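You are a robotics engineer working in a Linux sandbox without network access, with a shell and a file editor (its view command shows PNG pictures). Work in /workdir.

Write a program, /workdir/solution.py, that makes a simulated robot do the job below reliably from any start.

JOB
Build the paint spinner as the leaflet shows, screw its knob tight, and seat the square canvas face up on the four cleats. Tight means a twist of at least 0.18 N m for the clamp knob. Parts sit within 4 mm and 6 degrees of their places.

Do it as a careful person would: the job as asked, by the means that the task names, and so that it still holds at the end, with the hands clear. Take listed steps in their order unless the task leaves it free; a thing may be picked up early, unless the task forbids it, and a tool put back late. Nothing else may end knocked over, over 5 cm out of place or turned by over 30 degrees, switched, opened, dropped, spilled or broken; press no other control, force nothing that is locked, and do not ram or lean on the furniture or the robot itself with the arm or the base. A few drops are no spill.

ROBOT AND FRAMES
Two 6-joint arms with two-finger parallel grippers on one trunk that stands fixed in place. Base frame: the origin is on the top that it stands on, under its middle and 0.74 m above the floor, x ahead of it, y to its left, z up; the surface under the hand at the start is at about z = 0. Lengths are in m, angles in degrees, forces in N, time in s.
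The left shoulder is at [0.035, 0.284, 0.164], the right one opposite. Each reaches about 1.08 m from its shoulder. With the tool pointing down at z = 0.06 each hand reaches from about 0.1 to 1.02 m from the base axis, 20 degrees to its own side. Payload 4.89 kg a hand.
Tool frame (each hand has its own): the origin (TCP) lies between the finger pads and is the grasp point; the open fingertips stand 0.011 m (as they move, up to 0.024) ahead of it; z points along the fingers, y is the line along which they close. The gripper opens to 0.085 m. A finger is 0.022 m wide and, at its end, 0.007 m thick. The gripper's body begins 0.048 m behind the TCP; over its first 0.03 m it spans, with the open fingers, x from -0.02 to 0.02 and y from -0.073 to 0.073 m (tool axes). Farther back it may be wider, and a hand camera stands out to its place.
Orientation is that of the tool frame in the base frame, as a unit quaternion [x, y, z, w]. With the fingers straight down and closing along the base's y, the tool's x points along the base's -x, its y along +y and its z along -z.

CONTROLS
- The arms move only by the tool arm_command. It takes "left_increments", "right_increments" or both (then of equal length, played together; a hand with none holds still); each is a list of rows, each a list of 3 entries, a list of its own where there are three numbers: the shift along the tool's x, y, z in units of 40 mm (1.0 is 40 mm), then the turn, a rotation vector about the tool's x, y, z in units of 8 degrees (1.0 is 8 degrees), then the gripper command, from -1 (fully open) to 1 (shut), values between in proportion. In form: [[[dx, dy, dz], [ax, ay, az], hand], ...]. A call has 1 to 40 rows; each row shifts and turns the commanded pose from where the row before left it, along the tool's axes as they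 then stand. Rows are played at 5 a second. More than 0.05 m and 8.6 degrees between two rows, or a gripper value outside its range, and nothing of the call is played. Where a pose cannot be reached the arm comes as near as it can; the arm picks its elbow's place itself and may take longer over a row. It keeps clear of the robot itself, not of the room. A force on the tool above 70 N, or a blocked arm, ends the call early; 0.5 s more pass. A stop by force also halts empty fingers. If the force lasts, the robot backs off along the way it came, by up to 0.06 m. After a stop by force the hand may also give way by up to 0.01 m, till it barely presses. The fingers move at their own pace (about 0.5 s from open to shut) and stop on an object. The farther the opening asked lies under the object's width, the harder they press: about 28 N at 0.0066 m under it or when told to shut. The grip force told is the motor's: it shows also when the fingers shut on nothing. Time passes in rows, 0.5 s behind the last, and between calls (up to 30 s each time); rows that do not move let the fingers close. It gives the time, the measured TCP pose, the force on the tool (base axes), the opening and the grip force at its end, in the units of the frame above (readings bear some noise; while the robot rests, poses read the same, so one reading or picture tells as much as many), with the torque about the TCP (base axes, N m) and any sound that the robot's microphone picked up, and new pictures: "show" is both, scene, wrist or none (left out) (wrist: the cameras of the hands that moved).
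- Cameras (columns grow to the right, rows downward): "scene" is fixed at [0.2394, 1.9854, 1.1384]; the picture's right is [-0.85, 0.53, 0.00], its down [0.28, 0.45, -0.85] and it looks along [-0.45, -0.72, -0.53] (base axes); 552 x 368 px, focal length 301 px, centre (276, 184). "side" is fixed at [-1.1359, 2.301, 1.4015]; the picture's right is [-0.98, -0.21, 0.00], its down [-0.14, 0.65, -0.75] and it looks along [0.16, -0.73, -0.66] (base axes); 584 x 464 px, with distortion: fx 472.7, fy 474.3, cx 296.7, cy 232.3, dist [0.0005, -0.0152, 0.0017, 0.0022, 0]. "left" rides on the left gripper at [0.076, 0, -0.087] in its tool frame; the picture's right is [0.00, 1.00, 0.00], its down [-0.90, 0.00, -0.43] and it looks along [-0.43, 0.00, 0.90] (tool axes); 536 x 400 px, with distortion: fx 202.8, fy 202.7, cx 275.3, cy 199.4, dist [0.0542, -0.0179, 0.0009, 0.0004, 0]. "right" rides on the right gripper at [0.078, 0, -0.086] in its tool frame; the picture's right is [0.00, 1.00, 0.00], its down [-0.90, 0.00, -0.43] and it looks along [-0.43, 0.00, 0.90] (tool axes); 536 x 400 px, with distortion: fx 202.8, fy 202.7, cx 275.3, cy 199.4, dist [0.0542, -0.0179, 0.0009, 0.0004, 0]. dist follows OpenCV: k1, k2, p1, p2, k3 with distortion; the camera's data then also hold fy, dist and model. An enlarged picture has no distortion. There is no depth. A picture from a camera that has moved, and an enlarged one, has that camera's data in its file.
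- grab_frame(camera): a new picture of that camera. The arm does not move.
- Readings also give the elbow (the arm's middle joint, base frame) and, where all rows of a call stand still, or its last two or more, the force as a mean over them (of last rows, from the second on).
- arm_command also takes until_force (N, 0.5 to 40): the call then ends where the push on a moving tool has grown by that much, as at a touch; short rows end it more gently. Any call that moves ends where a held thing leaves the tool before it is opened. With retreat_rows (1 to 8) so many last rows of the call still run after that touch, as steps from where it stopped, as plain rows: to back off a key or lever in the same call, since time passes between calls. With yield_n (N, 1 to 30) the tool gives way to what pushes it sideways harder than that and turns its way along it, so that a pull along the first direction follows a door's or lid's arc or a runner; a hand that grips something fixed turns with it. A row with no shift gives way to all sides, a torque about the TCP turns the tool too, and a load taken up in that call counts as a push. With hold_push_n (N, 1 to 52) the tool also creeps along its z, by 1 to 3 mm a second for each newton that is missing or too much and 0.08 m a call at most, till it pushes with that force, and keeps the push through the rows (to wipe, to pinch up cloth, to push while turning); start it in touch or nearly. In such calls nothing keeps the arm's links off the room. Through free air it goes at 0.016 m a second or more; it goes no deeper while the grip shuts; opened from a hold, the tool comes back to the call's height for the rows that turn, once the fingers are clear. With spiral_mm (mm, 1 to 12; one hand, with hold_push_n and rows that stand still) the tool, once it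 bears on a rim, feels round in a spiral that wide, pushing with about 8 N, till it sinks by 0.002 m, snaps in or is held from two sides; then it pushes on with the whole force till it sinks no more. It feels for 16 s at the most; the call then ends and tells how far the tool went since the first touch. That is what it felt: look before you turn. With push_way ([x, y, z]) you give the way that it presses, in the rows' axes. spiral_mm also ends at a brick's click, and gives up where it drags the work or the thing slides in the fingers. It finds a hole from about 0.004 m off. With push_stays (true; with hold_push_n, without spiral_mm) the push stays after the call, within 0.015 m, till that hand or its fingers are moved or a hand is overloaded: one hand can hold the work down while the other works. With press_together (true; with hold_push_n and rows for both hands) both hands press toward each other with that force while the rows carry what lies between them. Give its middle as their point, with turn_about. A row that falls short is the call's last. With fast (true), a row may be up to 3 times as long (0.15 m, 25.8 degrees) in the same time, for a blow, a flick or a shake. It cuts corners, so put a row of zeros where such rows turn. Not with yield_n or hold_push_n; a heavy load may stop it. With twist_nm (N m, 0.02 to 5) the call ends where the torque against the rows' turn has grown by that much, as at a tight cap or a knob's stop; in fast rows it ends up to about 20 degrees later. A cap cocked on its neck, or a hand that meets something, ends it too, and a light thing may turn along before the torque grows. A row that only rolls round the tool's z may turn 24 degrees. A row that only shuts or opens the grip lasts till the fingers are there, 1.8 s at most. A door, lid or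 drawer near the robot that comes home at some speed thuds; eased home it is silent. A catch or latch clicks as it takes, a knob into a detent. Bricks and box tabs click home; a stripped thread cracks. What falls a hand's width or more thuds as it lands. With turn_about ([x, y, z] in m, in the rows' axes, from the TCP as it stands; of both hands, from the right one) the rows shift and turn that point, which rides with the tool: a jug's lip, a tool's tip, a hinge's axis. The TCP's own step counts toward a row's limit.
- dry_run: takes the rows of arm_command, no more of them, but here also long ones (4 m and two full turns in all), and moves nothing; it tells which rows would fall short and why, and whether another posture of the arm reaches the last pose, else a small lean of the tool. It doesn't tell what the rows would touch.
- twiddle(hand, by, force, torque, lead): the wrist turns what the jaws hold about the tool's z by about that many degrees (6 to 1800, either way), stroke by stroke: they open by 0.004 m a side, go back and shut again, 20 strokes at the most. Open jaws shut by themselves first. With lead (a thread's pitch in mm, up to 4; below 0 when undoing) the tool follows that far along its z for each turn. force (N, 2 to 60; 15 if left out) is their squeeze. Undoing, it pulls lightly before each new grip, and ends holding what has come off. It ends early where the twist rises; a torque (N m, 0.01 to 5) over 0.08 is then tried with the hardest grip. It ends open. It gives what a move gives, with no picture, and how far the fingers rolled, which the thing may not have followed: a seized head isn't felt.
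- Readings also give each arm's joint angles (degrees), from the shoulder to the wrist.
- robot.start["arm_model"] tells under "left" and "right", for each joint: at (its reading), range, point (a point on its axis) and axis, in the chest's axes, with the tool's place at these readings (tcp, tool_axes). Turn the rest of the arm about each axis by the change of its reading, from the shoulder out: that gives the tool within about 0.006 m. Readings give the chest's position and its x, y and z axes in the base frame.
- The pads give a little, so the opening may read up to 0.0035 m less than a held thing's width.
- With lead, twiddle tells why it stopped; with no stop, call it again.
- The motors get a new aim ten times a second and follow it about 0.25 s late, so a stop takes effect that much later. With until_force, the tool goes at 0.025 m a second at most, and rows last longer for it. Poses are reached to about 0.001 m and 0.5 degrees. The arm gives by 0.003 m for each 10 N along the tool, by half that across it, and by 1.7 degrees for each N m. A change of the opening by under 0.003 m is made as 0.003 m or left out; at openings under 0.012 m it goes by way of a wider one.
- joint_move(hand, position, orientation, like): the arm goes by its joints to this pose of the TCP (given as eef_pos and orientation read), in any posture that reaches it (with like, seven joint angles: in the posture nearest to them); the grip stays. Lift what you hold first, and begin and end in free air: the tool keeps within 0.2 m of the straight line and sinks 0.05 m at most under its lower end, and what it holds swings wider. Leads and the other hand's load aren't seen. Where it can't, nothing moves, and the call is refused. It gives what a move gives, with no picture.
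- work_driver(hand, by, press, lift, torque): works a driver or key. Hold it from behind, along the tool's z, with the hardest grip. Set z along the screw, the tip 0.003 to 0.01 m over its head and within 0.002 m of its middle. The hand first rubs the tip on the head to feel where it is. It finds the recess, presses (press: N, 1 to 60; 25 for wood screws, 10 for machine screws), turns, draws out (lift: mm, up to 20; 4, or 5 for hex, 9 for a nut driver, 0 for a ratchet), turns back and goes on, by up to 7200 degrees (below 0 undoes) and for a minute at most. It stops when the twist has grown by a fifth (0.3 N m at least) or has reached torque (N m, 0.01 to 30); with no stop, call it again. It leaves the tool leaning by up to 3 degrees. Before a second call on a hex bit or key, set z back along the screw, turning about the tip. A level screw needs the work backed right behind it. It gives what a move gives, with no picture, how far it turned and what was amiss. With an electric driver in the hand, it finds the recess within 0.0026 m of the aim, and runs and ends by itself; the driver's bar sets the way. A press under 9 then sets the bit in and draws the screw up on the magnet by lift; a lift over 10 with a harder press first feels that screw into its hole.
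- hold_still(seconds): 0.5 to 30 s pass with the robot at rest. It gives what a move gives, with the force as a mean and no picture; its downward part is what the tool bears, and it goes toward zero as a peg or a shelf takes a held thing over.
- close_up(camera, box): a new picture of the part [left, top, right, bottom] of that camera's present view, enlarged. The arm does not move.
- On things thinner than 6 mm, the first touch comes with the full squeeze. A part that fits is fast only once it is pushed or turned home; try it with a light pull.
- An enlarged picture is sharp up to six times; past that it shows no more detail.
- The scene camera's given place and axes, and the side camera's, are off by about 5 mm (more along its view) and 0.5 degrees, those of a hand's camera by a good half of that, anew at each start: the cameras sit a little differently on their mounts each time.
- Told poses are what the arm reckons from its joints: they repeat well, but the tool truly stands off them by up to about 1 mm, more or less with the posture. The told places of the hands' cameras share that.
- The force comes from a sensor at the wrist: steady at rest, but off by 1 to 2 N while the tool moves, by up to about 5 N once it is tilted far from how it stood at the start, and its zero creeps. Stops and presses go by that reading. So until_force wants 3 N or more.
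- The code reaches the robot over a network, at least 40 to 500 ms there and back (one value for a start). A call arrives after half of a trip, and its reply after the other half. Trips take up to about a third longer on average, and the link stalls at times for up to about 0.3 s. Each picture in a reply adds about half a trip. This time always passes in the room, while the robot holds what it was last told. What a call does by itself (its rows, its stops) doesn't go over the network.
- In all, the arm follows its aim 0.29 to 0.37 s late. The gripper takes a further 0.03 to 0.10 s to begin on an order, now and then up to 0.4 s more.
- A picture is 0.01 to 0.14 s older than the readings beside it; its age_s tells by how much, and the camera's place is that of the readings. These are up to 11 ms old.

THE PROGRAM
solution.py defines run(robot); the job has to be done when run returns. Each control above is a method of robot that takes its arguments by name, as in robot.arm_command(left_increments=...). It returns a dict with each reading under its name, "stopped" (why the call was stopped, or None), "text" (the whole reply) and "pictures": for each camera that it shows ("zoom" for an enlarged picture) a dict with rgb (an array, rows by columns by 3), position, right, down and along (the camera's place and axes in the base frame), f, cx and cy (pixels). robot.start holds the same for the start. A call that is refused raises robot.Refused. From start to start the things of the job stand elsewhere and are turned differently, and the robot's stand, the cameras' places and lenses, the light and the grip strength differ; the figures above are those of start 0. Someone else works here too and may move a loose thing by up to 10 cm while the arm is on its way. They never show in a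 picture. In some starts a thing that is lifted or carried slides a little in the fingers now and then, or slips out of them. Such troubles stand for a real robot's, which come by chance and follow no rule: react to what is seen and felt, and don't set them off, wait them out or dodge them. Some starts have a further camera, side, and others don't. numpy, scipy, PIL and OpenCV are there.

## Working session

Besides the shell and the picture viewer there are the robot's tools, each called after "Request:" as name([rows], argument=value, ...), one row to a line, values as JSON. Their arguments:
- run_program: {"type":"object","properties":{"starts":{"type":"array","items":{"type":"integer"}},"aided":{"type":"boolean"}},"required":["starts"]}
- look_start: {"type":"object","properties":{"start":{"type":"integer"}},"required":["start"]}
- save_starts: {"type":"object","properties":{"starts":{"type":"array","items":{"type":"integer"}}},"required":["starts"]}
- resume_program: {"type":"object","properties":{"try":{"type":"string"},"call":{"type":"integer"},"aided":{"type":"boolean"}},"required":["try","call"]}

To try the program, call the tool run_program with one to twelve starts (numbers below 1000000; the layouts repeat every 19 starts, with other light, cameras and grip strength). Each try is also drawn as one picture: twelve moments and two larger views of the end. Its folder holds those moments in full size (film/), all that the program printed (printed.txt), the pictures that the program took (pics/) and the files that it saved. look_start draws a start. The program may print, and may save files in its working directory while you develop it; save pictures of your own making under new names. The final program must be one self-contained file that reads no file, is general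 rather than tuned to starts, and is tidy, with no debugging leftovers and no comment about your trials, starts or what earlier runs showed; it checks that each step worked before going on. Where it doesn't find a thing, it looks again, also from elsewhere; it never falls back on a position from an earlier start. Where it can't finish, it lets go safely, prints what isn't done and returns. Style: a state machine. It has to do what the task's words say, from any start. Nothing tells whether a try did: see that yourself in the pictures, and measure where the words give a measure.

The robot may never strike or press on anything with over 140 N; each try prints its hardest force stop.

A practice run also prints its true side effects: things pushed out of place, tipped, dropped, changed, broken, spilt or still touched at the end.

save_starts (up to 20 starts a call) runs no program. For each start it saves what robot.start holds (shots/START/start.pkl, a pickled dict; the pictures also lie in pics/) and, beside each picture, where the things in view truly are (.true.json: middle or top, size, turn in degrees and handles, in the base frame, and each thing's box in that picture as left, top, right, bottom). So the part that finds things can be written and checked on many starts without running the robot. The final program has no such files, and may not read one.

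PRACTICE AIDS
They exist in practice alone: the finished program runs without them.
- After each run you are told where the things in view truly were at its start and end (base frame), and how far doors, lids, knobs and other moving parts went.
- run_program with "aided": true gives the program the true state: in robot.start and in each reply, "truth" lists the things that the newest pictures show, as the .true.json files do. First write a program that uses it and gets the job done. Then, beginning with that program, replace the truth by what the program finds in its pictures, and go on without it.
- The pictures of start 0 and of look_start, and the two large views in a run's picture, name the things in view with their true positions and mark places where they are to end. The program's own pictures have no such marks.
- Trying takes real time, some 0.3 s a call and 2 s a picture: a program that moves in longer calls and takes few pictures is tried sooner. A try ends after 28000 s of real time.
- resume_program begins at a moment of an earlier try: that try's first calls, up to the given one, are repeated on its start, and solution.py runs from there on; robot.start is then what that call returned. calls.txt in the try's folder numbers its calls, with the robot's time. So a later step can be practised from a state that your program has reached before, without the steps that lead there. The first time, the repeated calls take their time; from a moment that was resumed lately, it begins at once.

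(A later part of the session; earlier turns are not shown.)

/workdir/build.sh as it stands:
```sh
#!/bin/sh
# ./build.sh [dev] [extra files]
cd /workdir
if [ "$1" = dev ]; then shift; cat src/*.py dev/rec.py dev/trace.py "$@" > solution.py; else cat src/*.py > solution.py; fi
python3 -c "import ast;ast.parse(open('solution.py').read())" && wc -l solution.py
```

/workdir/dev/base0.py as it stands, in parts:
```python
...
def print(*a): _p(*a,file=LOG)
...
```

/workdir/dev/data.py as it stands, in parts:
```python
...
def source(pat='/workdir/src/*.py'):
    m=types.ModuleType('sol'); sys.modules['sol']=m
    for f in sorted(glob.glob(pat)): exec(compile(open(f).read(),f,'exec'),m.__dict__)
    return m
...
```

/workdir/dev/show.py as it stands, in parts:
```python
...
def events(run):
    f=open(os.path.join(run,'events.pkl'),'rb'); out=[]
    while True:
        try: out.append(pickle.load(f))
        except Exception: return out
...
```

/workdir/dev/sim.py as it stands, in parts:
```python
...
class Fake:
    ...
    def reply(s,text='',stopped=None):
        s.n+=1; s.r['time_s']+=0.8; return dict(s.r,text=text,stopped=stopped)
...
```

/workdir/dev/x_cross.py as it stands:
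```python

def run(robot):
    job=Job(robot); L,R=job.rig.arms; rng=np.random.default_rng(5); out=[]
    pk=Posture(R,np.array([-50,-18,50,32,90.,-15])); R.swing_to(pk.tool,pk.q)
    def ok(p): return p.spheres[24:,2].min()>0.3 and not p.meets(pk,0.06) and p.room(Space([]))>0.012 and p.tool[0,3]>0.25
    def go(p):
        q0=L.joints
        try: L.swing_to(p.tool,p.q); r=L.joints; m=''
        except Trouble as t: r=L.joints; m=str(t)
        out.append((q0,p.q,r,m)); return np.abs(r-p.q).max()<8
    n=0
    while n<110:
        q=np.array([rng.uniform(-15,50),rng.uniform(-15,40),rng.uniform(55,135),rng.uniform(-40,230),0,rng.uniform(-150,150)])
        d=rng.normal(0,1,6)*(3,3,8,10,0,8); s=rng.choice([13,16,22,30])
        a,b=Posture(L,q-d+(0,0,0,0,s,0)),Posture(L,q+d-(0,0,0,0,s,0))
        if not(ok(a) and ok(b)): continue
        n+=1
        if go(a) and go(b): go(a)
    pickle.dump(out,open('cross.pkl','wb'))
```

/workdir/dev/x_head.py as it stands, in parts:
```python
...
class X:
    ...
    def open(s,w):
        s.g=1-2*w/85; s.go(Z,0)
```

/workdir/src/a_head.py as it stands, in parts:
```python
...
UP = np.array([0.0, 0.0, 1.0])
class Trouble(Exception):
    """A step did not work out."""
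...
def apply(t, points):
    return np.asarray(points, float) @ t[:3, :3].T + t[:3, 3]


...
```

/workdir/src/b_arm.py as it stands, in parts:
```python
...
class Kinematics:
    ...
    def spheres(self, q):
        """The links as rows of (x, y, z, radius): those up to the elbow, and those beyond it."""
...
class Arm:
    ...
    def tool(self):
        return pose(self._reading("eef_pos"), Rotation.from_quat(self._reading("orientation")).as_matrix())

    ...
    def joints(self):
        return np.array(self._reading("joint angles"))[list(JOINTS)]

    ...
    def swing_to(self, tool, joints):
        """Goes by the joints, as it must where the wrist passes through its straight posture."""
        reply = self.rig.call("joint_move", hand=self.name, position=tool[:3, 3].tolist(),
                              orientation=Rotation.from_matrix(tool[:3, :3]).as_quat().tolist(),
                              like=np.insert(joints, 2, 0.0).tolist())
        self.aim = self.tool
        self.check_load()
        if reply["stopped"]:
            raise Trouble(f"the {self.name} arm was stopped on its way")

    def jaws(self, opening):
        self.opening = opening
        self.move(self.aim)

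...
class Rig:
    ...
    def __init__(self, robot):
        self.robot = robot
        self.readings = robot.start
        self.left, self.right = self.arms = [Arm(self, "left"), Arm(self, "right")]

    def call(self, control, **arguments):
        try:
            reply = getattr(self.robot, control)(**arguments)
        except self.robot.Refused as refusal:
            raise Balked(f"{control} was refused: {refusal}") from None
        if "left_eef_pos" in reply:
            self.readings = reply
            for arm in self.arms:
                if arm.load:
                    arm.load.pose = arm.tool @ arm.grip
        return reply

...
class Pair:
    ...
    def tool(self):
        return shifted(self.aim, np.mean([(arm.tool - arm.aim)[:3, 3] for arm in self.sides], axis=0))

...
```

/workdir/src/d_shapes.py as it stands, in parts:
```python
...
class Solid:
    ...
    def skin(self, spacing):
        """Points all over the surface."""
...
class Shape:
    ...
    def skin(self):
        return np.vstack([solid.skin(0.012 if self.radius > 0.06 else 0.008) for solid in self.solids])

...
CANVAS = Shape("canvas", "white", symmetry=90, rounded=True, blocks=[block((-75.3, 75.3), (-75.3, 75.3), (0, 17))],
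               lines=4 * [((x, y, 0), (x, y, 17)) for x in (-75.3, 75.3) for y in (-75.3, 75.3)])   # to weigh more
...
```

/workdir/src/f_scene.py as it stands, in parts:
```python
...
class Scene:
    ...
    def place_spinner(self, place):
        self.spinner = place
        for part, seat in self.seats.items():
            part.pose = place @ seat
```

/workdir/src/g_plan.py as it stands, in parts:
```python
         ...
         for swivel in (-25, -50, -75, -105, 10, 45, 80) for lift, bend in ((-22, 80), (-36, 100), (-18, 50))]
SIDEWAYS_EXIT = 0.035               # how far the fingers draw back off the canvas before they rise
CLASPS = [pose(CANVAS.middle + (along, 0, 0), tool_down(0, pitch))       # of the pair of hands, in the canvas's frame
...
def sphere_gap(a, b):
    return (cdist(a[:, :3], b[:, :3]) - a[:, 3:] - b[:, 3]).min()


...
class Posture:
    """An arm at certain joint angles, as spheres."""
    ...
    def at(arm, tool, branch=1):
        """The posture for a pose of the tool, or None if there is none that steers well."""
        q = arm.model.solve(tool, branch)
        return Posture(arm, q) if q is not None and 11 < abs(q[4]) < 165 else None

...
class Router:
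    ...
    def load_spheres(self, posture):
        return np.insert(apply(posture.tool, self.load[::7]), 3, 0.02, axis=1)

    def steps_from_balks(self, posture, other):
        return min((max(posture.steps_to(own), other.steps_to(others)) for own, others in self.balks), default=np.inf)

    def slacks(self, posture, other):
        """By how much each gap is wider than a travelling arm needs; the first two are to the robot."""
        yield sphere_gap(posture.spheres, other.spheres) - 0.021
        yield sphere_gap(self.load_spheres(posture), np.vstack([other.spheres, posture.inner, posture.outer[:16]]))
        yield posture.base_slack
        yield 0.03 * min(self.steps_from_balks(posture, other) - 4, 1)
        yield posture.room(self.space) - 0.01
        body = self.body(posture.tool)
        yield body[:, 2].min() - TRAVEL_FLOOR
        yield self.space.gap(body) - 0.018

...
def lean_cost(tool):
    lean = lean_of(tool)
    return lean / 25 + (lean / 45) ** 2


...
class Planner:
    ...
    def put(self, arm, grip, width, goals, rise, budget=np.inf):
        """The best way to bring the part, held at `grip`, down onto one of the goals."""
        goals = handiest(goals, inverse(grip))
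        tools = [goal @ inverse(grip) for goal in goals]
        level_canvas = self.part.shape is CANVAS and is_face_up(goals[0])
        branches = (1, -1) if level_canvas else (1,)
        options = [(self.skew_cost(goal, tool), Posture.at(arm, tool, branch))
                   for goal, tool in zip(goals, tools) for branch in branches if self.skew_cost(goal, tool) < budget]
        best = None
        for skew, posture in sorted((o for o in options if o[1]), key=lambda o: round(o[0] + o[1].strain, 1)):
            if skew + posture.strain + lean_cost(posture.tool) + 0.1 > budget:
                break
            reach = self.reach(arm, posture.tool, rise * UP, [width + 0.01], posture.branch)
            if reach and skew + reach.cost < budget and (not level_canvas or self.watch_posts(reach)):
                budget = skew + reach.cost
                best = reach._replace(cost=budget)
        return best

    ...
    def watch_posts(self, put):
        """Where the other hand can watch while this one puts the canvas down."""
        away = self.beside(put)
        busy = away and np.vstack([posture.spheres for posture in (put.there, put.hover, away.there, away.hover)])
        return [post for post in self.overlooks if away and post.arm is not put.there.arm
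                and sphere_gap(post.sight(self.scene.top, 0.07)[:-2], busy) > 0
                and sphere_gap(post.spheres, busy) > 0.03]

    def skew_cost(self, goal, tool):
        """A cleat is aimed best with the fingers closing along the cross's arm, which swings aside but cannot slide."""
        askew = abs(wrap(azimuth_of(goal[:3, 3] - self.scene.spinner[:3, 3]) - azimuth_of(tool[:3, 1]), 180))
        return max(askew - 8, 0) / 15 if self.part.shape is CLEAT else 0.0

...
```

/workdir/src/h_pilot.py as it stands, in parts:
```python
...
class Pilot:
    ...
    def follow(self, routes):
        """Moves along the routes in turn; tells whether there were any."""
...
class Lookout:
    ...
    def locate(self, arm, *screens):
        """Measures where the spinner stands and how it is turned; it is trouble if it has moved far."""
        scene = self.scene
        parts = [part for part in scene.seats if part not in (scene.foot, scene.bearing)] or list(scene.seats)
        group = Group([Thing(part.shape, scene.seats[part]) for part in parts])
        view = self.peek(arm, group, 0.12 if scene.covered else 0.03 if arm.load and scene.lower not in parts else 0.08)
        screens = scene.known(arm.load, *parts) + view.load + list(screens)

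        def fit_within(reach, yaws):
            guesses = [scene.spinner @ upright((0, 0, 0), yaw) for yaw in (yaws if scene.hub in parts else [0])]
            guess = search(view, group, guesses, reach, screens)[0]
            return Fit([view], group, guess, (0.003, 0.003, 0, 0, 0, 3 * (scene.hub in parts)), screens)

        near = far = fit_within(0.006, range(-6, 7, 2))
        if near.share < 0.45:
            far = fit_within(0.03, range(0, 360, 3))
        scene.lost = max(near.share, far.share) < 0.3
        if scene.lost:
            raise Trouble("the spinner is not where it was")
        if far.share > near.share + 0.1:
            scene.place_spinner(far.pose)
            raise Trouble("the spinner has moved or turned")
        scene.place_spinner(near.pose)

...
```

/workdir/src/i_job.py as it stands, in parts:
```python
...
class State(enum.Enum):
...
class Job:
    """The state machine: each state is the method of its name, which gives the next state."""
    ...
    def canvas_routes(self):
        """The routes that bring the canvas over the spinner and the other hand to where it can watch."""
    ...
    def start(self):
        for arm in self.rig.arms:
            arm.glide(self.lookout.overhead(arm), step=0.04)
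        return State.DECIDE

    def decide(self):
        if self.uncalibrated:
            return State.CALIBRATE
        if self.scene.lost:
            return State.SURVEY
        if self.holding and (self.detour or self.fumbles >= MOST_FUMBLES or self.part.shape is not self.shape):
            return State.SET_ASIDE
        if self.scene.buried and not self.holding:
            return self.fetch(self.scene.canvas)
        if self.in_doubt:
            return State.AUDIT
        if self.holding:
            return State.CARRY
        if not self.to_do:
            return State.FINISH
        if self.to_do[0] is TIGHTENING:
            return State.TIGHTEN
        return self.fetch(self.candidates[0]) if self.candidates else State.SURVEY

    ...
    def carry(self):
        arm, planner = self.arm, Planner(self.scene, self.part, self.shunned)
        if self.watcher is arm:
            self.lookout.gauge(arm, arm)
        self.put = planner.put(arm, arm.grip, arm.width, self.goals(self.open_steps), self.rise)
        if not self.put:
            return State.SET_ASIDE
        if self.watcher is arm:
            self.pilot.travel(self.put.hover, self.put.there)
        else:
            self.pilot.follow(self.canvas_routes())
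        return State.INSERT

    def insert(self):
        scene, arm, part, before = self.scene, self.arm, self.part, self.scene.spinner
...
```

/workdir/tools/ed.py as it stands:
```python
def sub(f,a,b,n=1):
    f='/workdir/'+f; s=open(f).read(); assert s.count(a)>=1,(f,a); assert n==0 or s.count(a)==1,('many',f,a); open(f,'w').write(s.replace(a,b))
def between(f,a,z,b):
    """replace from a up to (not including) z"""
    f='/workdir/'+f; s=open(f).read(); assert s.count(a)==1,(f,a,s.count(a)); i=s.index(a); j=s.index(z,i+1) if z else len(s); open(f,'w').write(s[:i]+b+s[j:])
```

Request:
run_program(starts=[0])

```text
start 0: the program ran to its end; ended at 650 s after 277 calls; force stops 19, the hardest at 1027 N; side effects: none; picture: runs/103_start0/film.png
truly, at the start (base frame, m): spinner foot middle [0.404, -0.049, 0.037], turned 136.0 degrees; spinner hub middle [0.239, 0.3, 0.039], turned 38.0 degrees; lower arm middle [0.484, 0.207, 0.015], turned -96.0 degrees; upper arm middle [0.405, 0.23, 0.015], turned -90.0 degrees; canvas cleat middle [0.491, -0.198, 0.033], turned 113.0 degrees; square canvas middle [0.44, -0.285, 0.085], turned -90.0 degrees; spinner leaflet middle [0.63, -0.035, 0.133], turned -90.0 degrees; mailer leaflet middle [0.624, 0.485, 0.133], turned -90.0 degrees; spinner board middle [0.355, -0.035, 0.017], turned -90.0 degrees
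truly, at the end (base frame, m): spinner foot middle [0.404, -0.049, 0.037], turned 136.0 degrees; thrust bearing middle [0.301, 0.145, 0.014], turned 17.0 degrees; spinner hub middle [0.239, 0.3, 0.039], turned 38.0 degrees; lower arm middle [0.484, 0.207, 0.015], turned -96.0 degrees; upper arm middle [0.405, 0.23, 0.015], turned -90.0 degrees; brass washer middle [0.245, -0.215, 0.019], turned -90.0 degrees; canvas cleat middle [0.491, -0.198, 0.033], turned 113.0 degrees; canvas cleat middle [0.381, -0.429, 0.033], turned 124.0 degrees; canvas cleat middle [0.302, -0.416, 0.021], turned 157.0 degrees; canvas cleat middle [0.387, -0.306, 0.033], turned -112.0 degrees; square canvas middle [0.44, -0.285, 0.085], turned -90.0 degrees; spinner leaflet middle [0.63, -0.035, 0.133], turned -90.0 degrees
```

```bash
cd /workdir; grep -E "stopped|leant|blocked|force" runs/103_start0/log.txt | cut -c1-330 | head -24; cat > /tmp/q.py <<'E'
import pickle,numpy as np
np.set_printoptions(precision=0,suppress=True,linewidth=200)
O=pickle.load(open('/workdir/runs/103_start0/cross.pkl','rb'))
bad=0;n=0
for q0,q,r,m in O:
    cross=q0[4]*q[4]<0 and np.abs(q0-q).max()<70
    n+=cross
    if np.abs(r-q).max()>8 and not m:
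        print('cross' if cross else 'far  ',q0,q,r,m[:80])
print(n,len(O),sum(1 for o in O if o[3]), set(o[3][:120] for o in O))
E
python3 /tmp/q.py
```

```text
  #25 joint_m left {'hand': 'left'} [0.6986, 0.0012, 0.4795] F [-4.1, -0.8, 1.3] w 0.0852 stopped (left hand): the force on the tool passed its limit at 162 N (the readings are from after the stop); the commanded pose is now the measured one ['stops so far: 1, the hardest at 162 N']
  #35 joint_m left {'hand': 'left'} [0.7297, 0.1165, 0.6364] F [-5.0, -1.0, 3.0] w 0.0852 stopped (left hand): the force on the tool passed its limit at 84 N (the readings are from after the stop); the commanded pose is now the measured one ['stops so far: 2, the hardest at 162 N']
  #52 joint_m left {'hand': 'left'} [0.7057, 0.1701, 0.5996] F [-3.1, 0.6, 0.8] w 0.0859 stopped (left hand): the force on the tool passed its limit at 70 N (the readings are from after the stop); the commanded pose is now the measured one ['stops so far: 3, the hardest at 162 N']
  #72 joint_m left {'hand': 'left'} [0.7318, 0.0987, 0.5707] F [-2.5, -1.7, 0.3] w 0.0852 stopped (left hand): the force on the tool passed its limit at 85 N (the readings are from after the stop); the commanded pose is now the measured one ['stops so far: 4, the hardest at 162 N']
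  #76 joint_m left {'hand': 'left'} [0.7049, 0.1555, 0.5413] F [-10.5, -3.7, -2.2] w 0.0847 stopped (left hand): the force on the tool passed its limit at 86 N (the readings are from after the stop); the commanded pose is now the measured one ['stops so far: 5, the hardest at 162 N']
  #88 joint_m left {'hand': 'left'} [0.7023, 0.0709, 0.4772] F [-39.7, 17.0, 0.8] w 0.0749 stopped (left hand): the force on the tool passed its limit at 113 N (the readings are from after the stop); the commanded pose is now the measured one ['stops so far: 6, the hardest at 162 N']
  #109 joint_m left {'hand': 'left'} [0.6927, -0.0027, 0.4986] F [-1.7, -2.3, 1.6] w 0.0749 stopped (left hand): the force on the tool passed its limit at 169 N (the readings are from after the stop); the commanded pose is now the measured one ['stops so far: 7, the hardest at 169 N']
  #110 joint_m left {'hand': 'left'} [0.6749, 0.0059, 0.512] F [-6.5, 1.0, 2.2] w 0.0749 stopped (left hand): the force on the tool passed its limit at 70 N (the readings are from after the stop); the commanded pose is now the measured one ['stops so far: 8, the hardest at 169 N']
  #115 joint_m left {'hand': 'left'} [0.7154, 0.1324, 0.5818] F [-4.8, -3.1, -0.7] w 0.0756 stopped (left hand): the force on the tool passed its limit at 70 N (the readings are from after the stop); the commanded pose is now the measured one ['stops so far: 9, the hardest at 169 N']
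  #134 joint_m left {'hand': 'left'} [0.6878, 0.0945, 0.6086] F [-1.1, -2.4, 0.6] w 0.0749 stopped (left hand): the force on the tool passed its limit at 92 N (the readings are from after the stop); the commanded pose is now the measured one ['stops so far: 10, the hardest at 169 N']
  #170 joint_m left {'hand': 'left'} [0.7127, 0.1054, 0.431] F [-1.9, -2.2, 1.6] w 0.0749 stopped (left hand): the force on the tool passed its limit at 101 N (the readings are from after the stop); the commanded pose is now the measured one ['the left forearm leant on something, up to 36 N', 'stops so far: 11, the hardest at 16
  #171 joint_m left {'hand': 'left'} [0.632, 0.217, 0.4183] F [-0.6, -2.2, 1.9] w 0.0749  ['the left forearm leant on something, up to 46 N', 'hardest press of base, trunk or arm so far: 39 N', 'stops so far: 11, the hardest at 169 N']
  #172 joint_m left {'hand': 'left'} [0.6885, 0.1988, 0.5186] F [-0.7, -2.3, 1.6] w 0.072 stopped (left hand): the force on the tool passed its limit at 96 N (the readings are from after the stop); the commanded pose is now the measured one ['hardest press of base, trunk or arm so far: 39 N', 'stops so far: 12, the hardest at 16
  #189 joint_m left {'hand': 'left'} [0.6942, -0.081, 0.538] F [-1.8, -1.3, 1.4] w 0.072 stopped (left hand): the force on the tool passed its limit at 113 N (the readings are from after the stop); the commanded pose is now the measured one ['hardest press of base, trunk or arm so far: 39 N', 'stops so far: 13, the hardest at 16
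  #193 joint_m left {'hand': 'left'} [0.7139, 0.1661, 0.6162] F [-6.0, -0.7, 2.8] w 0.072 stopped (left hand): the force on the tool passed its limit at 100 N (the readings are from after the stop); the commanded pose is now the measured one ['hardest press of base, trunk or arm so far: 39 N', 'stops so far: 14, the hardest at 1
  #194 joint_m left {'hand': 'left'} [0.6942, 0.1663, 0.562] F [-4.5, -0.5, -1.0] w 0.0713 stopped (left hand): the force on the tool passed its limit at 70 N (the readings are from after the stop); the commanded pose is now the measured one ['hardest press of base, trunk or arm so far: 39 N', 'stops so far: 15, the hardest at 1
  #223 joint_m left {'hand': 'left'} [0.7025, 0.0218, 0.4484] F [-13.1, -1.7, -3.4] w 0.0696 stopped (left hand): the force on the tool passed its limit at 1027 N (the readings are from after the stop); the commanded pose is now the measured one ['hardest press of base, trunk or arm so far: 39 N', 'stops so far: 16, the hardest 
  #224 joint_m left {'hand': 'left'} [0.7112, 0.0412, 0.446] F [-1.0, -1.9, 0.7] w 0.0715 stopped (left hand): the force on the tool passed its limit at 87 N (the readings are from after the stop); the commanded pose is now the measured one ['hardest press of base, trunk or arm so far: 39 N', 'stops so far: 17, the hardest at 10
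  #258 joint_m left {'hand': 'left'} [0.6997, 0.0959, 0.4655] F [-7.8, -0.4, -0.3] w 0.072 stopped (left hand): the force on the tool passed its limit at 299 N (the readings are from after the stop); the commanded pose is now the measured one ['hardest press of base, trunk or arm so far: 39 N', 'stops so far: 18, the hardest at 
  #265 joint_m left {'hand': 'left'} [0.6929, 0.1116, 0.5229] F [-2.2, -1.6, 0.8] w 0.0641 stopped (left hand): the force on the tool passed its limit at 80 N (the readings are from after the stop); the commanded pose is now the measured one ['hardest press of base, trunk or arm so far: 39 N', 'stops so far: 19, the hardest at 1
far   [ 1. -4. 68. 25. 13. 42.] [ 13.  -7. 124. 214.  16. -95.] [ 13. -16. 101.   2. -16.  85.] 
far   [ 21.  14.  52.  42.  22. -61.] [ -6.  14.  86. 182.  30.  18.] [  -6.   21.   48.  -29.  -30. -161.] 
far   [   1.   -3.   73.   15.   30. -126.] [ -0.   2. 109. 200.  30. 126.] [ -0.  -0.  82. -10. -30. -54.] 
far   [  -4.   13.   71.  112.   16. -115.] [  -9.   -4.  116.  228.   22. -134.] [ -9. -19. 102.  18. -22.  46.] 
cross [ 37.  25.  76. 131.  22.  52.] [ 40.  30.  90. 154. -22.  49.] [  40.   50.   38.  -57.   22. -131.] 
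far   [ -5.  12.  82. 117.  16. -76.] [-10. -12. 137. 206.  22.  99.] [-10. -18. 110.  -6. -22. -81.] 
167 276 30 {'', 'joint_move was refused: it found no way there; nothing moved', 'the left arm was stopped on its way'}
```

```bash
cd /workdir; grep -n "ROOM\|MAST" -A3 src/d_shapes.py | head -30; cat > /tmp/q.py <<'E'
import pickle,numpy as np
np.set_printoptions(precision=0,suppress=True,linewidth=200)
O=pickle.load(open('/workdir/runs/103_start0/cross.pkl','rb'))
for lo in range(-60,240,20):
    X=[o for o in O if lo<=o[1][3]<lo+20 and 'stopped' not in o[3]]
    C=[o for o in X if o[0][4]*o[1][4]<0 and np.abs(o[0]-o[1]).max()<70]
    f=lambda X:'%3d ok %2d other %2d refused %2d'%(len(X),sum(np.abs(o[2]-o[1]).max()<8 for o in X),sum(np.abs(o[2]-o[1]).max()>8 and not o[3] for o in X),sum('refused' in o[3] for o in X))
    print(lo,'all',f(X),'| cross',f(C))
for o in O:
    if 'refused' in o[3]: print(o[0],o[1])
E
python3 /tmp/q.py
```

```text
175:ROOM = Shape("room", bulk=[block((-450, 400), (-800, 900), (-500, 0)), block((375, 900), (-1500, 1500), (0, 1500)),
176-                           block((-1200, 900), (-1300, -745), (0, 1500))])
177:MAST = Shape("camera mast", bulk=[lathe([(48, 0), (48, 45), (35, 95)], sides=12),
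178-                                  block((-75, 88), (-32, 32), (90, 135)),
179-                                  prism([(-22, 100), (28, 100), (-90, 950), (-150, 950)], (-24, 24), axis=1)])
180-
-60 all   3 ok  3 other  0 refused  0 | cross   1 ok  1 other  0 refused  0
-40 all  13 ok 12 other  0 refused  1 | cross   8 ok  7 other  0 refused  1
-20 all  10 ok 10 other  0 refused  0 | cross   8 ok  8 other  0 refused  0
0 all  36 ok 36 other  0 refused  0 | cross  24 ok 24 other  0 refused  0
20 all  27 ok 27 other  0 refused  0 | cross  18 ok 18 other  0 refused  0
40 all  27 ok 26 other  0 refused  1 | cross  17 ok 16 other  0 refused  1
60 all   3 ok  3 other  0 refused  0 | cross   1 ok  1 other  0 refused  0
80 all  26 ok 24 other  0 refused  2 | cross  16 ok 14 other  0 refused  2
100 all  16 ok 14 other  0 refused  2 | cross  13 ok 11 other  0 refused  2
120 all  23 ok 21 other  0 refused  2 | cross  12 ok 10 other  0 refused  2
140 all  24 ok 20 other  1 refused  3 | cross  15 ok 12 other  1 refused  2
160 all  20 ok 20 other  0 refused  0 | cross  14 ok 14 other  0 refused  0
180 all  18 ok 16 other  2 refused  0 | cross  10 ok 10 other  0 refused  0
200 all   9 ok  7 other  2 refused  0 | cross   5 ok  5 other  0 refused  0
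220 all   1 ok  0 other  1 refused  0 | cross   0 ok  0 other  0 refused  0
[  7.  15.  54.  34.  13. -68.] [  4.  17.  62.  42. -13. -78.]
[  7.  15.  54.  34.  13. -68.] [  7.  13.  74. 150.  16.  73.]
[  23.  -11.   90.  136.   16. -124.] [  17.  -15.  106.  126.  -16. -122.]
[ 11.   4.  53. 131.  30.  97.] [ 12.   3.  71. 153. -30.  83.]
[-16.  12.  87.  -2. -22.  21.] [ -9.  17. 106. -30.  22.  21.]
[ 30.  26.  72. 144.  30.  16.] [ 32.  25.  87. 151. -30.  13.]
[  2.  10.  94.  95.  30. 125.] [  0.  21.  94.  92. -30. 135.]
[ 21.   2.  83. 126.  13.  32.] [ 25.   7.  88. 131. -13.  25.]
[-13.  13.  67.  78.  30.  25.] [ -7.  14.  88. 102. -30.  26.]
[ 19.  28.  51. 102.  22. 102.] [ 10.  21.  76.  84. -22. 113.]
[-12. -15.  52. 121.  30. -72.] [-15.  -3.  59. 114. -30. -81.]
```

```bash
cd /workdir; ./build.sh; grep -n "" runs/100_start130/log.txt | sed -n '/PLAN canvas #330/,+22p' | cut -c1-260; cat > /tmp/q.py <<'E'
import pickle,sys,numpy as np
np.set_printoptions(precision=3,suppress=True,linewidth=200)
def _all(f):
    f=open(f,'rb'); out=[]
    while True:
        try: out.append(pickle.load(f))
        except Exception: return out
for e in _all('/workdir/runs/100_start130/events.pkl'):
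    if e.get('call',0) and 330<=e['call']<=352:
        print(e['kind'],e['call'],{k:(v['q'],v['tool'][:3,3]) for k,v in e['before']['arms'].items()})
E
python3 /tmp/q.py; sed -n 338,348p runs/100_start130/calls.txt
```

```text
2664 solution.py
239:PLAN canvas #330 t803 cpu40
240:    plan left  cost 1.6+7.9 lean 15/90 w 17 [ 46.  32.  80. 123.  80. -43.] [  65.   12.  144.   66. -130.  -90.]
241:APPROACH canvas #330 t803 cpu40
242:    locate v94 sh 0.59  hub [326.   -8.8  72.8] t0 y5 
243:    inspect v95 sh 0.94 True canvas [ 439.1 -235.5   84.3] t90 y-90 
244:GRASP canvas #336 t820 cpu41
245:  #338 arm_com left {'until_force': 5} [0.4388, -0.2309, 0.1647] F [-0.7, 1.6, -1.6] w 0.0343  
246:  #340 arm_com left {'until_force': 12} [0.4393, -0.23, 0.2134] F [-0.3, 1.6, -3.4] w 0.0172  
247:CARRY canvas #340 t831 cpu41
248:  #342 joint_m left {'hand': 'left'} [0.2075, -0.2566, 0.4394] F [-1.9, 8.0, -5.8] w 0.0168  
249:  #343 arm_com left {} [0.2623, 0.0399, 0.1629] F [-3.8, 1.0, -2.8] w 0.0168  ['the right upper arm leant on something, up to 4 N']
250:INSERT canvas #344 t848 cpu42
251:    locate v96 sh 0.36  hub [326.3  -7.9  72.8] t0 y4 
252:    gauge v98 sh 0.92  canvas [308.  -22.6 161.8] t1 y30 d [ 20.7   0.5 -11. ] r [-0.4 19.9 -0. ] w 16.8
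253:      feel [262.2  35.1 136.6] [-3.46 -1.99 -0.73]
254:      feel [262.1  35.1 136.6] [-3.46 -1.97 -0.71]
255:      feel [262.1  35.1 135.1] [-3.26 -2.08 -0.91]
256:      feel [262.1  34.9 134. ] [-3.03 -1.68 -0.63]
257:      feel [262.1  34.9 134. ] [-3.01 -1.64 -0.63]
258:      feel [262.1  34.9 134. ] [-3.01 -1.65 -0.63]
259:      feel [262.1  34.9 134. ] [-3.02 -1.65 -0.65]
260:      feel [262.1  34.9 134. ] [-3.03 -1.66 -0.64]
261:      feel [262.1  34.9 134. ] [-3.05 -1.66 -0.68]
PLAN 330 {'left': (array([-24.9, -21.9,  80. ,  58.1,  90.3, -15. ]), array([0.365, 0.414, 0.524])), 'right': (array([ 41.8, -17.6, 114.3, 116.8,  90.8,   2. ]), array([ 0.3  , -0.031,  0.33 ]))}
APPROACH 330 {'left': (array([-24.9, -21.9,  80. ,  58.1,  90.3, -15. ]), array([0.365, 0.414, 0.524])), 'right': (array([ 41.8, -17.6, 114.3, 116.8,  90.8,   2. ]), array([ 0.3  , -0.031,  0.33 ]))}
GRASP 336 {'left': (array([ 46.1,  29.8,  75.6, 116.6,  80.1, -42.9]), array([ 0.442, -0.231,  0.214])), 'right': (array([-25.3, -22.3,  80.1,  57.8,  89.7, -15.1]), array([ 0.362, -0.413,  0.524]))}
CARRY 340 {'left': (array([ 46.1,  29.7,  75.9, 116.6,  79.6, -42.8]), array([ 0.439, -0.23 ,  0.213])), 'right': (array([-25.3, -22.3,  80.1,  57.8,  89.7, -15.1]), array([ 0.362, -0.413,  0.524]))}
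INSERT 344 {'left': (array([  64.6,    3.1,  142.7,   55.4, -129.4,  -89.7]), array([0.262, 0.04 , 0.163])), 'right': (array([ 41.6, -17.4, 113.9, 116.3,  90.6,   1.8]), array([ 0.301, -0.031,  0.331]))}
338 826.2 s arm_command
339 827.7 s arm_command
340 830.8 s arm_command
341 835.7 s arm_command
342 837.4 s joint_move
343 843.9 s arm_command
344 848.1 s arm_command
345 848.4 s close_up
346 850.2 s close_up
347 850.6 s close_up
348 852.8 s arm_command
```

```bash
cd /workdir; cat > solution.py <<'E'
def run(robot):
    s=robot.start
    print(s['left_joint angles'],s['left_eef_pos'],s['left_orientation'],s['right_joint angles'],s['left_contact_force'])
E
sed -n '/^class Shape/,/^class Thing/p' src/d_shapes.py; grep -n "^CANVAS" -A8 src/d_shapes.py
```

```text
class Shape:
    """A rigid thing as convex solids, with the edges that show in pictures.

    `turned` are profiles about its z axis, `blocks` solids with sharp edges, `bulk` solids whose
    edges do not show; `rings` (x, radius, z) and `lines` are further edges, all in millimetres.
    Of a `rounded` shape only the silhouette shows.
    """

    def __init__(self, name, colour=None, turned=(), blocks=(), bulk=(), rings=(), lines=(), symmetry=0,
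                 rounded=False):
        self.name, self.colour, self.symmetry, self.rounded = name, colour, symmetry, rounded
        self.solids = [lathe(profile) for profile in turned] + list(blocks) + list(bulk)
        self.corners = np.vstack([solid.corners for solid in self.solids])
        self.middle = (self.corners.min(0) + self.corners.max(0)) / 2
        self.height = self.corners[:, 2].max()
        self.radius = np.linalg.norm(self.corners - self.middle, axis=1).max()
        spacing = np.clip(self.radius / 14, 1.5 * MM, 4 * MM)
        points, tangents, flanks = [np.empty((0, 3))], [np.empty((0, 3))], [np.empty((0, 3))]
        for x, r, z in np.array(list(rings) + [(0, *p) for profile in turned for p in profile]).reshape(-1, 3) * MM:
            count = max(16, int(2 * np.pi * r / spacing))
            rim = np.array([heading(a) for a in np.arange(count) * 360 / count])
            points.append(rim * r + (x, 0, z))
            tangents.append(np.cross(UP, rim))
        for a, b in [edge for solid in blocks for edge in solid.edges()] + list(np.array(lines) * MM):
            points.append(self._spread(a, b, spacing))
            tangents.append(np.tile(unit(b - a), (len(points[-1]), 1)))
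        for profile in turned:
            for a, b in zip(np.array(profile[:-1]) * MM, np.array(profile[1:]) * MM):
                along = self._spread(a, b, spacing)
                flanks.append(np.c_[along, np.full(len(along), (b[0] - a[0]) / (b[1] - a[1]))])
        self.points, self.tangents, self.flanks = np.vstack(points), np.vstack(tangents), np.vstack(flanks)

    @staticmethod
    def _spread(a, b, spacing):
        count = int(round(norm(b - a) / spacing))
        return a + np.outer((np.arange(count) + 0.5) / max(count, 1), b - a)

    def skin(self):
        return np.vstack([solid.skin(0.012 if self.radius > 0.06 else 0.008) for solid in self.solids])

    def outline(self, eye):
        """The points of its edges that show from this eye, and the edges' directions, in its frame."""
        r, z, slope = self.flanks.T
        cosine = (r + slope * (eye[2] - z)) / max(norm(eye[:2]), 1e-6)
        r, z, slope, cosine = (np.tile(v[np.abs(cosine) < 0.95], 2) for v in (r, z, slope, cosine))
        angle = np.arctan2(eye[1], eye[0]) + np.arccos(cosine) * np.repeat((-1, 1), len(r) // 2)
        rim = np.c_[np.cos(angle), np.sin(angle), 0 * angle]
        points = np.vstack([self.points, rim * r[:, None] + np.outer(z, UP)])
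        tangents = np.vstack([self.tangents, unit(rim * slope[:, None] + UP)])
        shows = ~self.hides(points + 4 * MM * self.rounded * unit(points - eye), eye, -0.06 * MM)
        return points[shows], tangents[shows]

    def hides(self, points, eye, grown):
        hidden, rays = np.zeros(len(points), bool), unit(points - eye)
        for solid in self.solids:
            to = solid.middle - eye
            near = ~hidden & (to @ to - (rays @ to) ** 2 < (solid.radius + 2 * abs(grown)) ** 2)
            if near.any():
                hidden[near] = solid.hides(points[near], eye, grown)
        return hidden

    def distance(self, points):
        return np.min([solid.distance(points) for solid in self.solids], axis=0)


ARM_HOLES = (48, 69, 90, 111)       # mm from the middle of an arm; the cleats go into the second
HOLE_RINGS = ((5.6, 12), (4.25, 10.7), (4.25, 0))
THREAD_PITCH = 1.25                 # mm


def arm_shape(name, colour, notch_up):
    low, high = (0, 6) if notch_up else (6, 12)
    face = 12 if notch_up else 0
    sides = [((-122, 12 - face), (122, 12 - face)), ((-11.5, 6), (11.5, 6))]
    sides += [((s * x, z), (s * x2, z2)) for s in (-1, 1)
              for x, z, x2, z2 in ((11.5, face, 122, face), (122, 0, 122, 12), (11.5, 6, 11.5, face))]
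    lines = [((x, y, z), (x2, y, z2)) for y in (-11, 11) for (x, z), (x2, z2) in sides]
    lines += [((s * x, -11, z), (s * x, 11, z)) for s in (-1, 1) for x, z in ((122, 0), (122, 12), (11.5, face))]
    return Shape(name, colour, symmetry=180, lines=lines,
                 bulk=[block((-122, -11.5), (-11, 11), (0, 12)), block((11.5, 122), (-11, 11), (0, 12)),
                       block((-12, 12), (-11, 11), (low, high))],
                 rings=[(s * x, r, z) for s in (-1, 1) for x in ARM_HOLES for r, z in HOLE_RINGS]
                 + [(0, 4.4, high), (0, 5.7, low)])


FOOT = Shape("foot", "blue", turned=[[(67.5, 0), (67.5, 7), (30, 19)], [(17, 19), (17, 24)],
                                     [(6, 24), (6, 54.5), (4.5, 56)]])
SPINDLE_TIP = Shape("spindle", turned=[[(6, 54.5), (4.5, 56)]])
BEARING = Shape("bearing", "grey", turned=[[(15.9, 0), (15.9, 10)]],
                rings=[(0, 7.2, 0), (0, 15.9, 3.4), (0, 15.9, 6.6), (0, 7.2, 10)])
LUG = np.array([(x, y, z) for near, z in ((11.5, 32), (11.5, 39.7), (13.3, 42.5))
                for x, y in ((near, near), (near, 26.1), (26.1, near))]) * MM
HUB = Shape("hub", "teal", symmetry=90, rings=[(0, 7.5, 0)],
            turned=[[(14.8, 0), (14.8, 25.5)], [(29, 25.5), (29, 32)], [(4, 32), (4, 58.5), (3.1, 59.5)]],
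            blocks=[Solid(LUG * (a, b, 1)) for a in (-1, 1) for b in (-1, 1)])
LOWER_ARM = arm_shape("lower arm", "white", notch_up=True)
UPPER_ARM = arm_shape("upper arm", "yellow", notch_up=False)
HOLE = Shape("hole", bulk=[block((-6, 6), (-6, 6), (10, 10.6))], rings=[(0, r, z) for r, z in HOLE_RINGS[:2]])
WASHER = Shape("washer", "brass", turned=[[(15, 0), (15.5, 0.5), (15.5, 3.5), (15, 4)]],
               rings=[(0, 5.5, 0), (0, 5.5, 4)])
KNOB = Shape("knob", "black", turned=[[(9, 0), (9, 4.6)], [(17.6, 4.6), (17.3, 16)]], rings=[(0, 5.2, 0), (0, 4.3, 16)])
CLEAT = Shape("cleat", "red", turned=[[(2.6, 0), (3.95, 1.4), (3.95, 10.9)], [(9.35, 10.9), (9.35, 34.4)],
                                      [(13.6, 34.4), (13.4, 37.6)], [(5, 37.6), (5, 45.1), (2, 48)]])
CANVAS = Shape("canvas", "white", symmetry=90, rounded=True, blocks=[block((-75.3, 75.3), (-75.3, 75.3), (0, 17))],
               lines=4 * [((x, y, 0), (x, y, 17)) for x in (-75.3, 75.3) for y in (-75.3, 75.3)])   # to weigh more
BACKS = {CANVAS: Shape("inner rim of the frame", blocks=[block((-58.5, 58.5), (-58.5, 58.5), (0, 0.2))]),
         KNOB: Shape("boss", turned=[[(9, 0), (9, 4.6)]])}

BOARD_SIZE = np.array([330, 820, 9]) * MM
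WASHER_STAND = np.array([-110, -180, 17]) * MM
RACK = pose(np.array([93.5, -250, 85]) * MM, turn((0, 0, -90)) @ turn((90, 0, 0)))   # the canvas in the board's rack
BUSHES = Shape("bushes", bulk=[lathe([(12.5, 9), (12.5, 21)], (-30, y), 8) for y in (-170, -225, -280, -335)])
PEGS = Shape("pegs and rack", bulk=BUSHES.solids + [block((x, x + 8), (-300, -200), (9, 34)) for x in (67.5, 94.5)]
             + [lathe([(6, 9), (6, 34)], (-100, 290), 8), lathe([(11, 9), (11, 17), (3, 28)], (-110, -180), 8)])
BOARD = Shape("board", blocks=[block((-165, 165), (-410, 410), (0, 9))], bulk=PEGS.solids)
LEAFLETS = Shape("leaflets", bulk=[prism([(168, 0), (168, 8), (345, 270), (385, 270), (385, 0)], (-275, 760), axis=1)])
ROOM = Shape("room", bulk=[block((-450, 400), (-800, 900), (-500, 0)), block((375, 900), (-1500, 1500), (0, 1500)),
                           block((-1200, 900), (-1300, -745), (0, 1500))])
MAST = Shape("camera mast", bulk=[lathe([(48, 0), (48, 45), (35, 95)], sides=12),
                                  block((-75, 88), (-32, 32), (90, 135)),
                                  prism([(-22, 100), (28, 100), (-90, 950), (-150, 950)], (-24, 24), axis=1)])


@functools.cache
def finger_shape(opening):
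    """The fingers and the palm in the tool frame, opened to so many whole millimetres."""
    half, tip = opening / 2, fingertip_reach(opening * MM) / MM
    knuckle = np.interp(opening, (0, 45, 85), (62, 68, 69)), np.interp(opening, (0, 45, 85), (-69, -80, -93))
    pad = [(half, tip), (half + 7.5, tip), (half + 7.5, tip - 38), (half, tip - 38)]
    joint = [(half + y, tip - z) for y, z in ((2, 20), (9, 20), (31, 46), (31, 56), (2, 52))]
    link = [(half + 2, tip - 39), (half + 13, tip - 39), (half + 14, tip - 48), (19, -82), (6, -76)]
    lever = [(half + 19, tip - 50), (half + 31, tip - 50), knuckle, (30, -92), (30, -76)]
    fingers = [prism([(side * y, z) for y, z in outline], (-x, x), axis=0)
               for side in (-1, 1) for outline, x in ((pad, 11), (joint, 13.5), (link, 19.5), (lever, 14))]
    return Shape("fingers", bulk=fingers + [block((-35, 35), (-39, 39), (-105, -68))])


WRIST = Shape("wrist and camera", bulk=[
    lathe([(40, -160), (40, -95)], sides=12), block((-57, -36), (-18, 18), (-124, -75)),
    prism([(62, -92), (88, -78), (102, -104), (38, -134), (38, -116)], (-15, 15), axis=1)])


class Thing:
162:CANVAS = Shape("canvas", "white", symmetry=90, rounded=True, blocks=[block((-75.3, 75.3), (-75.3, 75.3), (0, 17))],
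163-               lines=4 * [((x, y, 0), (x, y, 17)) for x in (-75.3, 75.3) for y in (-75.3, 75.3)])   # to weigh more
164-BACKS = {CANVAS: Shape("inner rim of the frame", blocks=[block((-58.5, 58.5), (-58.5, 58.5), (0, 0.2))]),
165-         KNOB: Shape("boss", turned=[[(9, 0), (9, 4.6)]])}
166-
167-BOARD_SIZE = np.array([330, 820, 9]) * MM
168-WASHER_STAND = np.array([-110, -180, 17]) * MM
169-RACK = pose(np.array([93.5, -250, 85]) * MM, turn((0, 0, -90)) @ turn((90, 0, 0)))   # the canvas in the board's rack
170-BUSHES = Shape("bushes", bulk=[lathe([(12.5, 9), (12.5, 21)], (-30, y), 8) for y in (-170, -225, -280, -335)])
```

Request:
resume_program(try="100_start130", call=342)

```text
start 130: the program ran to its end; ended at 837 s after 0 calls; force stops 0; side effects: sp canvas is still touched; picture: runs/104_start130/film.png
truly, at the start (base frame, m): spinner foot middle [0.325, -0.009, 0.037], turned 101.0 degrees; spinner hub middle [0.213, 0.374, 0.039], turned -114.0 degrees; lower arm middle [0.345, 0.28, 0.015], turned -90.0 degrees; upper arm middle [0.439, 0.299, 0.015], turned -63.0 degrees; canvas cleat middle [0.402, -0.204, 0.033], turned 96.0 degrees; canvas cleat middle [0.481, -0.295, 0.033], turned 21.0 degrees; canvas cleat middle [0.388, -0.308, 0.033], turned -63.0 degrees; canvas cleat middle [0.335, -0.372, 0.033], turned 39.0 degrees; square canvas middle [0.44, -0.235, 0.085], turned -90.0 degrees; clamp knob middle [0.083, -0.09, 0.008], turned -152.0 degrees; spinner leaflet middle [0.637, 0.017, 0.133], turned -90.0 degrees; spinner board middle [0.355, 0.015, 0.017], turned -90.0 degrees
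truly, at the end (base frame, m): spinner foot middle [0.325, -0.009, 0.037], turned 101.0 degrees; spinner hub middle [0.326, -0.009, 0.073], turned 4.0 degrees; lower arm middle [0.326, -0.009, 0.081], turned 4.0 degrees; upper arm middle [0.326, -0.009, 0.081], turned -85.0 degrees; canvas cleat middle [0.395, -0.004, 0.1], turned 12.0 degrees; canvas cleat middle [0.332, -0.078, 0.1], turned 6.0 degrees; square canvas middle [0.146, -0.307, 0.441], turned -60.0 degrees; clamp knob middle [0.326, -0.009, 0.099], turned -170.0 degrees
[45.5, 22.5, 0.0, 97.5, 133.4, -13.8, -66.6] [0.2078, -0.2566, 0.4395] [-0.559, -0.267, 0.755, -0.213] [-25.3, -22.3, 0.0, 80.1, 57.8, 89.7, -15.1] [-1.9, 8.0, -5.8]
```

```bash
cd /workdir; ./build.sh >/dev/null; cat > /tmp/q.py <<'E'
import sys; sys.path.insert(0,'/workdir/dev')
from show import *
from scipy.spatial.transform import Rotation
S=source()
def _all(f):
    f=open(f,'rb'); out=[]
    while True:
        try: out.append(pickle.load(f))
        except Exception: return out
e=[e for e in _all('/workdir/runs/100_start130/events.pkl') if e.get('call')==340][0]
grip=e['before']['arms']['left']['grip']
class R0: start=pickle.load(open('/workdir/runs/100_start130/start.pkl','rb'))
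job=S.Job(R0); L,R=job.rig.arms
a=S.Posture(L,np.array([45.5,22.5,97.5,133.4,-13.8,-66.6])); b=S.Posture(R,np.array([-25.3,-22.3,80.1,57.8,89.7,-15.1]))
sk=S.apply(grip,S.CANVAS.skin); print(len(sk), S.apply(a.tool@grip,S.CANVAS.middle))
P=S.apply(a.tool,sk)
print('true gap to spheres',S.sphere_gap(np.c_[P,np.zeros(len(P))],b.spheres),'used',S.sphere_gap(np.c_[P[::7],np.full(len(P[::7]),.02)],b.spheres))
from scipy.spatial.distance import cdist
print('cover',cdist(sk,sk[::7]).min(1).max())
for sh in (S.LOWER_ARM,S.HUB,S.CLEAT): print(sh.name,len(sh.skin),cdist(sh.skin,sh.skin[::7]).min(1).max())
d=cdist(P,b.spheres[:,:3])-b.spheres[:,3]; i,j=np.unravel_index(d.argmin(),d.shape); print(P[i],j,b.spheres[j])
E
python3 /tmp/q.py; ls runs/104_start130/film
```

```text
790 [ 0.1453 -0.3077  0.4424]
true gap to spheres 0.02652039076445486 used 0.008354487661266612
cover 0.018825000000000012
lower arm 194 0.02173223276215313
hub 538 0.011472518758207345
cleat 173 0.01
[ 0.0951 -0.3229  0.3745] 15 [ 0.0461 -0.2606  0.3605  0.054 ]
00_0s.png
01_24s.png
02_51s.png
03_103s.png
04_128s.png
05_165s.png
06_213s.png
07_266s.png
08_330s.png
09_574s.png
10_711s.png
11_837s.png
```

```bash
cd /workdir; grep -ho "heard: [a-z, ]*" runs/0[7-9]*/log.txt runs/100*/log.txt | sort | uniq -c; grep -h "leant" runs/0[7-9]*/log.txt runs/100*/log.txt | grep -o "the [a-z ]* leant" | sort | uniq -c; grep -l "leant" runs/0[7-9]*/log.txt runs/100*/log.txt; grep -c "has moved or turned" runs/0[7-9]*/log.txt runs/100*/log.txt | grep -v ":0"; mkdir -p keep/src_v4 && cp src/*.py keep/src_v4/
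export OMP_NUM_THREADS=1 OPENBLAS_NUM_THREADS=1; ./build.sh; (time python3 dev/sim.py 0-18) 2>&1 | cut -c1-250 | tee /tmp/sim_before.txt
```

```text
      5 heard: thud
      1 heard: thud, thud
      2 heard: thud, thud, thud
      1 heard: thud, thud, thud, thud
      5 the left forearm leant
      1 the right upper arm leant
runs/100_start128/log.txt
runs/100_start130/log.txt
runs/071_start71/log.txt:1
runs/100_start128/log.txt:1
2664 solution.py
0 ok t645 cpu21 ['detour cleat'] 
5 ok t635 cpu15 ['detour cleat'] 
10 ok t599 cpu15 ['detour cleat'] 
14 ok t654 cpu26 ['canvas APPROACH: there is no free way to the spinner for both hands x2'] 
clean 15 of 19 time,cpu [613.3333  14.8   ]

real	2m41.477s
user	5m8.410s
sys	0m0.153s
```

```bash
cd /workdir; cat > /tmp/e.py <<'E'
from ed import sub
sub('src/b_arm.py','''        if reply["stopped"]:
            raise Trouble(f"the {self.name} arm was stopped on its way")

    def jaws''','''        if reply["stopped"]:
            raise Trouble(f"the {self.name} arm was stopped on its way")
        if self.branch * joints[4] < 0:
            raise Trouble(f"the {self.name} wrist came out the other way round")

    def jaws''')
sub('src/b_arm.py','''        self.readings = robot.start
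        self.left,''','''        self.readings = robot.start
        self.bumped = False         # whether there is a sign that something has been knocked
        self.left,''')
sub('src/b_arm.py','''            self.readings = reply
            for arm in self.arms:''','''            self.readings = reply
            self.bumped |= "leant on" in reply["text"] or "thud" in reply["text"]
            self.bumped |= bool(reply["stopped"]) and not {"until_force", "torque"} & arguments.keys()
            for arm in self.arms:''')
sub('src/g_plan.py','''self.load[::7]), 3, 0.02, axis=1)''','''self.load[::3]), 3, 0.03, axis=1)''')
sub('src/g_plan.py','''        yield 0.03 * min(self.steps_from_balks(posture, other) - 4, 1)
''','''        yield 0.03 * min(self.steps_from_balks(posture, other) - 4, 1)
        yield 0.003 * max(abs(posture.q[4]) - 17, HIGHEST_CROSSING - posture.q[3])
''')
sub('src/g_plan.py','''SIDEWAYS_EXIT = 0.035 ''','''HIGHEST_CROSSING = 125              # of the fourth joint as the wrist flips; beyond it joint_move may choose otherwise
FLIP_COST = 2.5
SIDEWAYS_EXIT = 0.035 ''')
sub('src/g_plan.py','''        options = [(self.skew_cost(goal, tool), Posture.at(arm, tool, branch))
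                   for goal, tool in zip(goals, tools) for branch in branches if self.skew_cost(goal, tool) < budget]
''','''        options = [(self.skew_cost(goal, tool) + FLIP_COST * (branch < 0 < arm.branch), Posture.at(arm, tool, branch))
                   for goal, tool in zip(goals, tools) for branch in branches if self.skew_cost(goal, tool) < budget]
''')
sub('src/g_plan.py','''        for skew, posture in sorted((o for o in options if o[1]), key=lambda o: round(o[0] + o[1].strain, 1)):
            if skew + posture.strain + lean_cost(posture.tool) + 0.1 > budget:
                break
            reach = self.reach(arm, posture.tool, rise * UP, [width + 0.01], posture.branch)
            if reach and skew + reach.cost < budget and (not level_canvas or self.watch_posts(reach)):
                budget = skew + reach.cost
''','''        for extra, posture in sorted((o for o in options if o[1]), key=lambda o: round(o[0] + o[1].strain, 1)):
            if extra + posture.strain + lean_cost(posture.tool) + 0.1 > budget:
                break
            reach = self.reach(arm, posture.tool, rise * UP, [width + 0.01], posture.branch)
            if reach and extra + reach.cost < budget and (not level_canvas or self.watch_posts(reach)):
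                budget = extra + reach.cost
''')
sub('src/h_pilot.py','''            scene.place_spinner(far.pose)
            raise''','''            scene.place_spinner(far.pose)
            arm.rig.bumped = True
            raise''')
sub('src/i_job.py','''    def decide(self):
        if self.uncalibrated:''','''    def decide(self):
        self.in_doubt, self.rig.bumped = self.in_doubt or self.rig.bumped, False
        if self.uncalibrated:''')
sub('src/i_job.py','''            self.pilot.follow(self.canvas_routes())
        return State.INSERT''','''            self.pilot.follow(self.canvas_routes())
        if self.rig.bumped:
            raise Trouble("something was touched on the way")
        return State.INSERT''')
E
PYTHONPATH=tools python3 /tmp/e.py
sed -i 's/^            if name==.plan. and r is S.State.APPROACH:$/&\n                if job.put.there.branch<0: out.append("flip")/' dev/sim.py
export OMP_NUM_THREADS=1 OPENBLAS_NUM_THREADS=1; ./build.sh; awk 'length>120' solution.py; (time python3 dev/sim.py 0-18) 2>&1 | cut -c1-250
```

```text
2676 solution.py
0 ok t645 cpu17 ['detour cleat'] 
5 ok t635 cpu14 ['detour cleat'] 
9 ok t605 cpu31 ['canvas CARRY: there is no free way to the spinner for both hands'] 
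10 ok t599 cpu15 ['detour cleat'] 
14 ok t647 cpu26 ['canvas APPROACH: there is no free way to the spinner for both hands x2'] 
clean 14 of 19 time,cpu [613.2857  14.4286]

real	2m45.314s
user	5m14.521s
sys	0m0.181s
```

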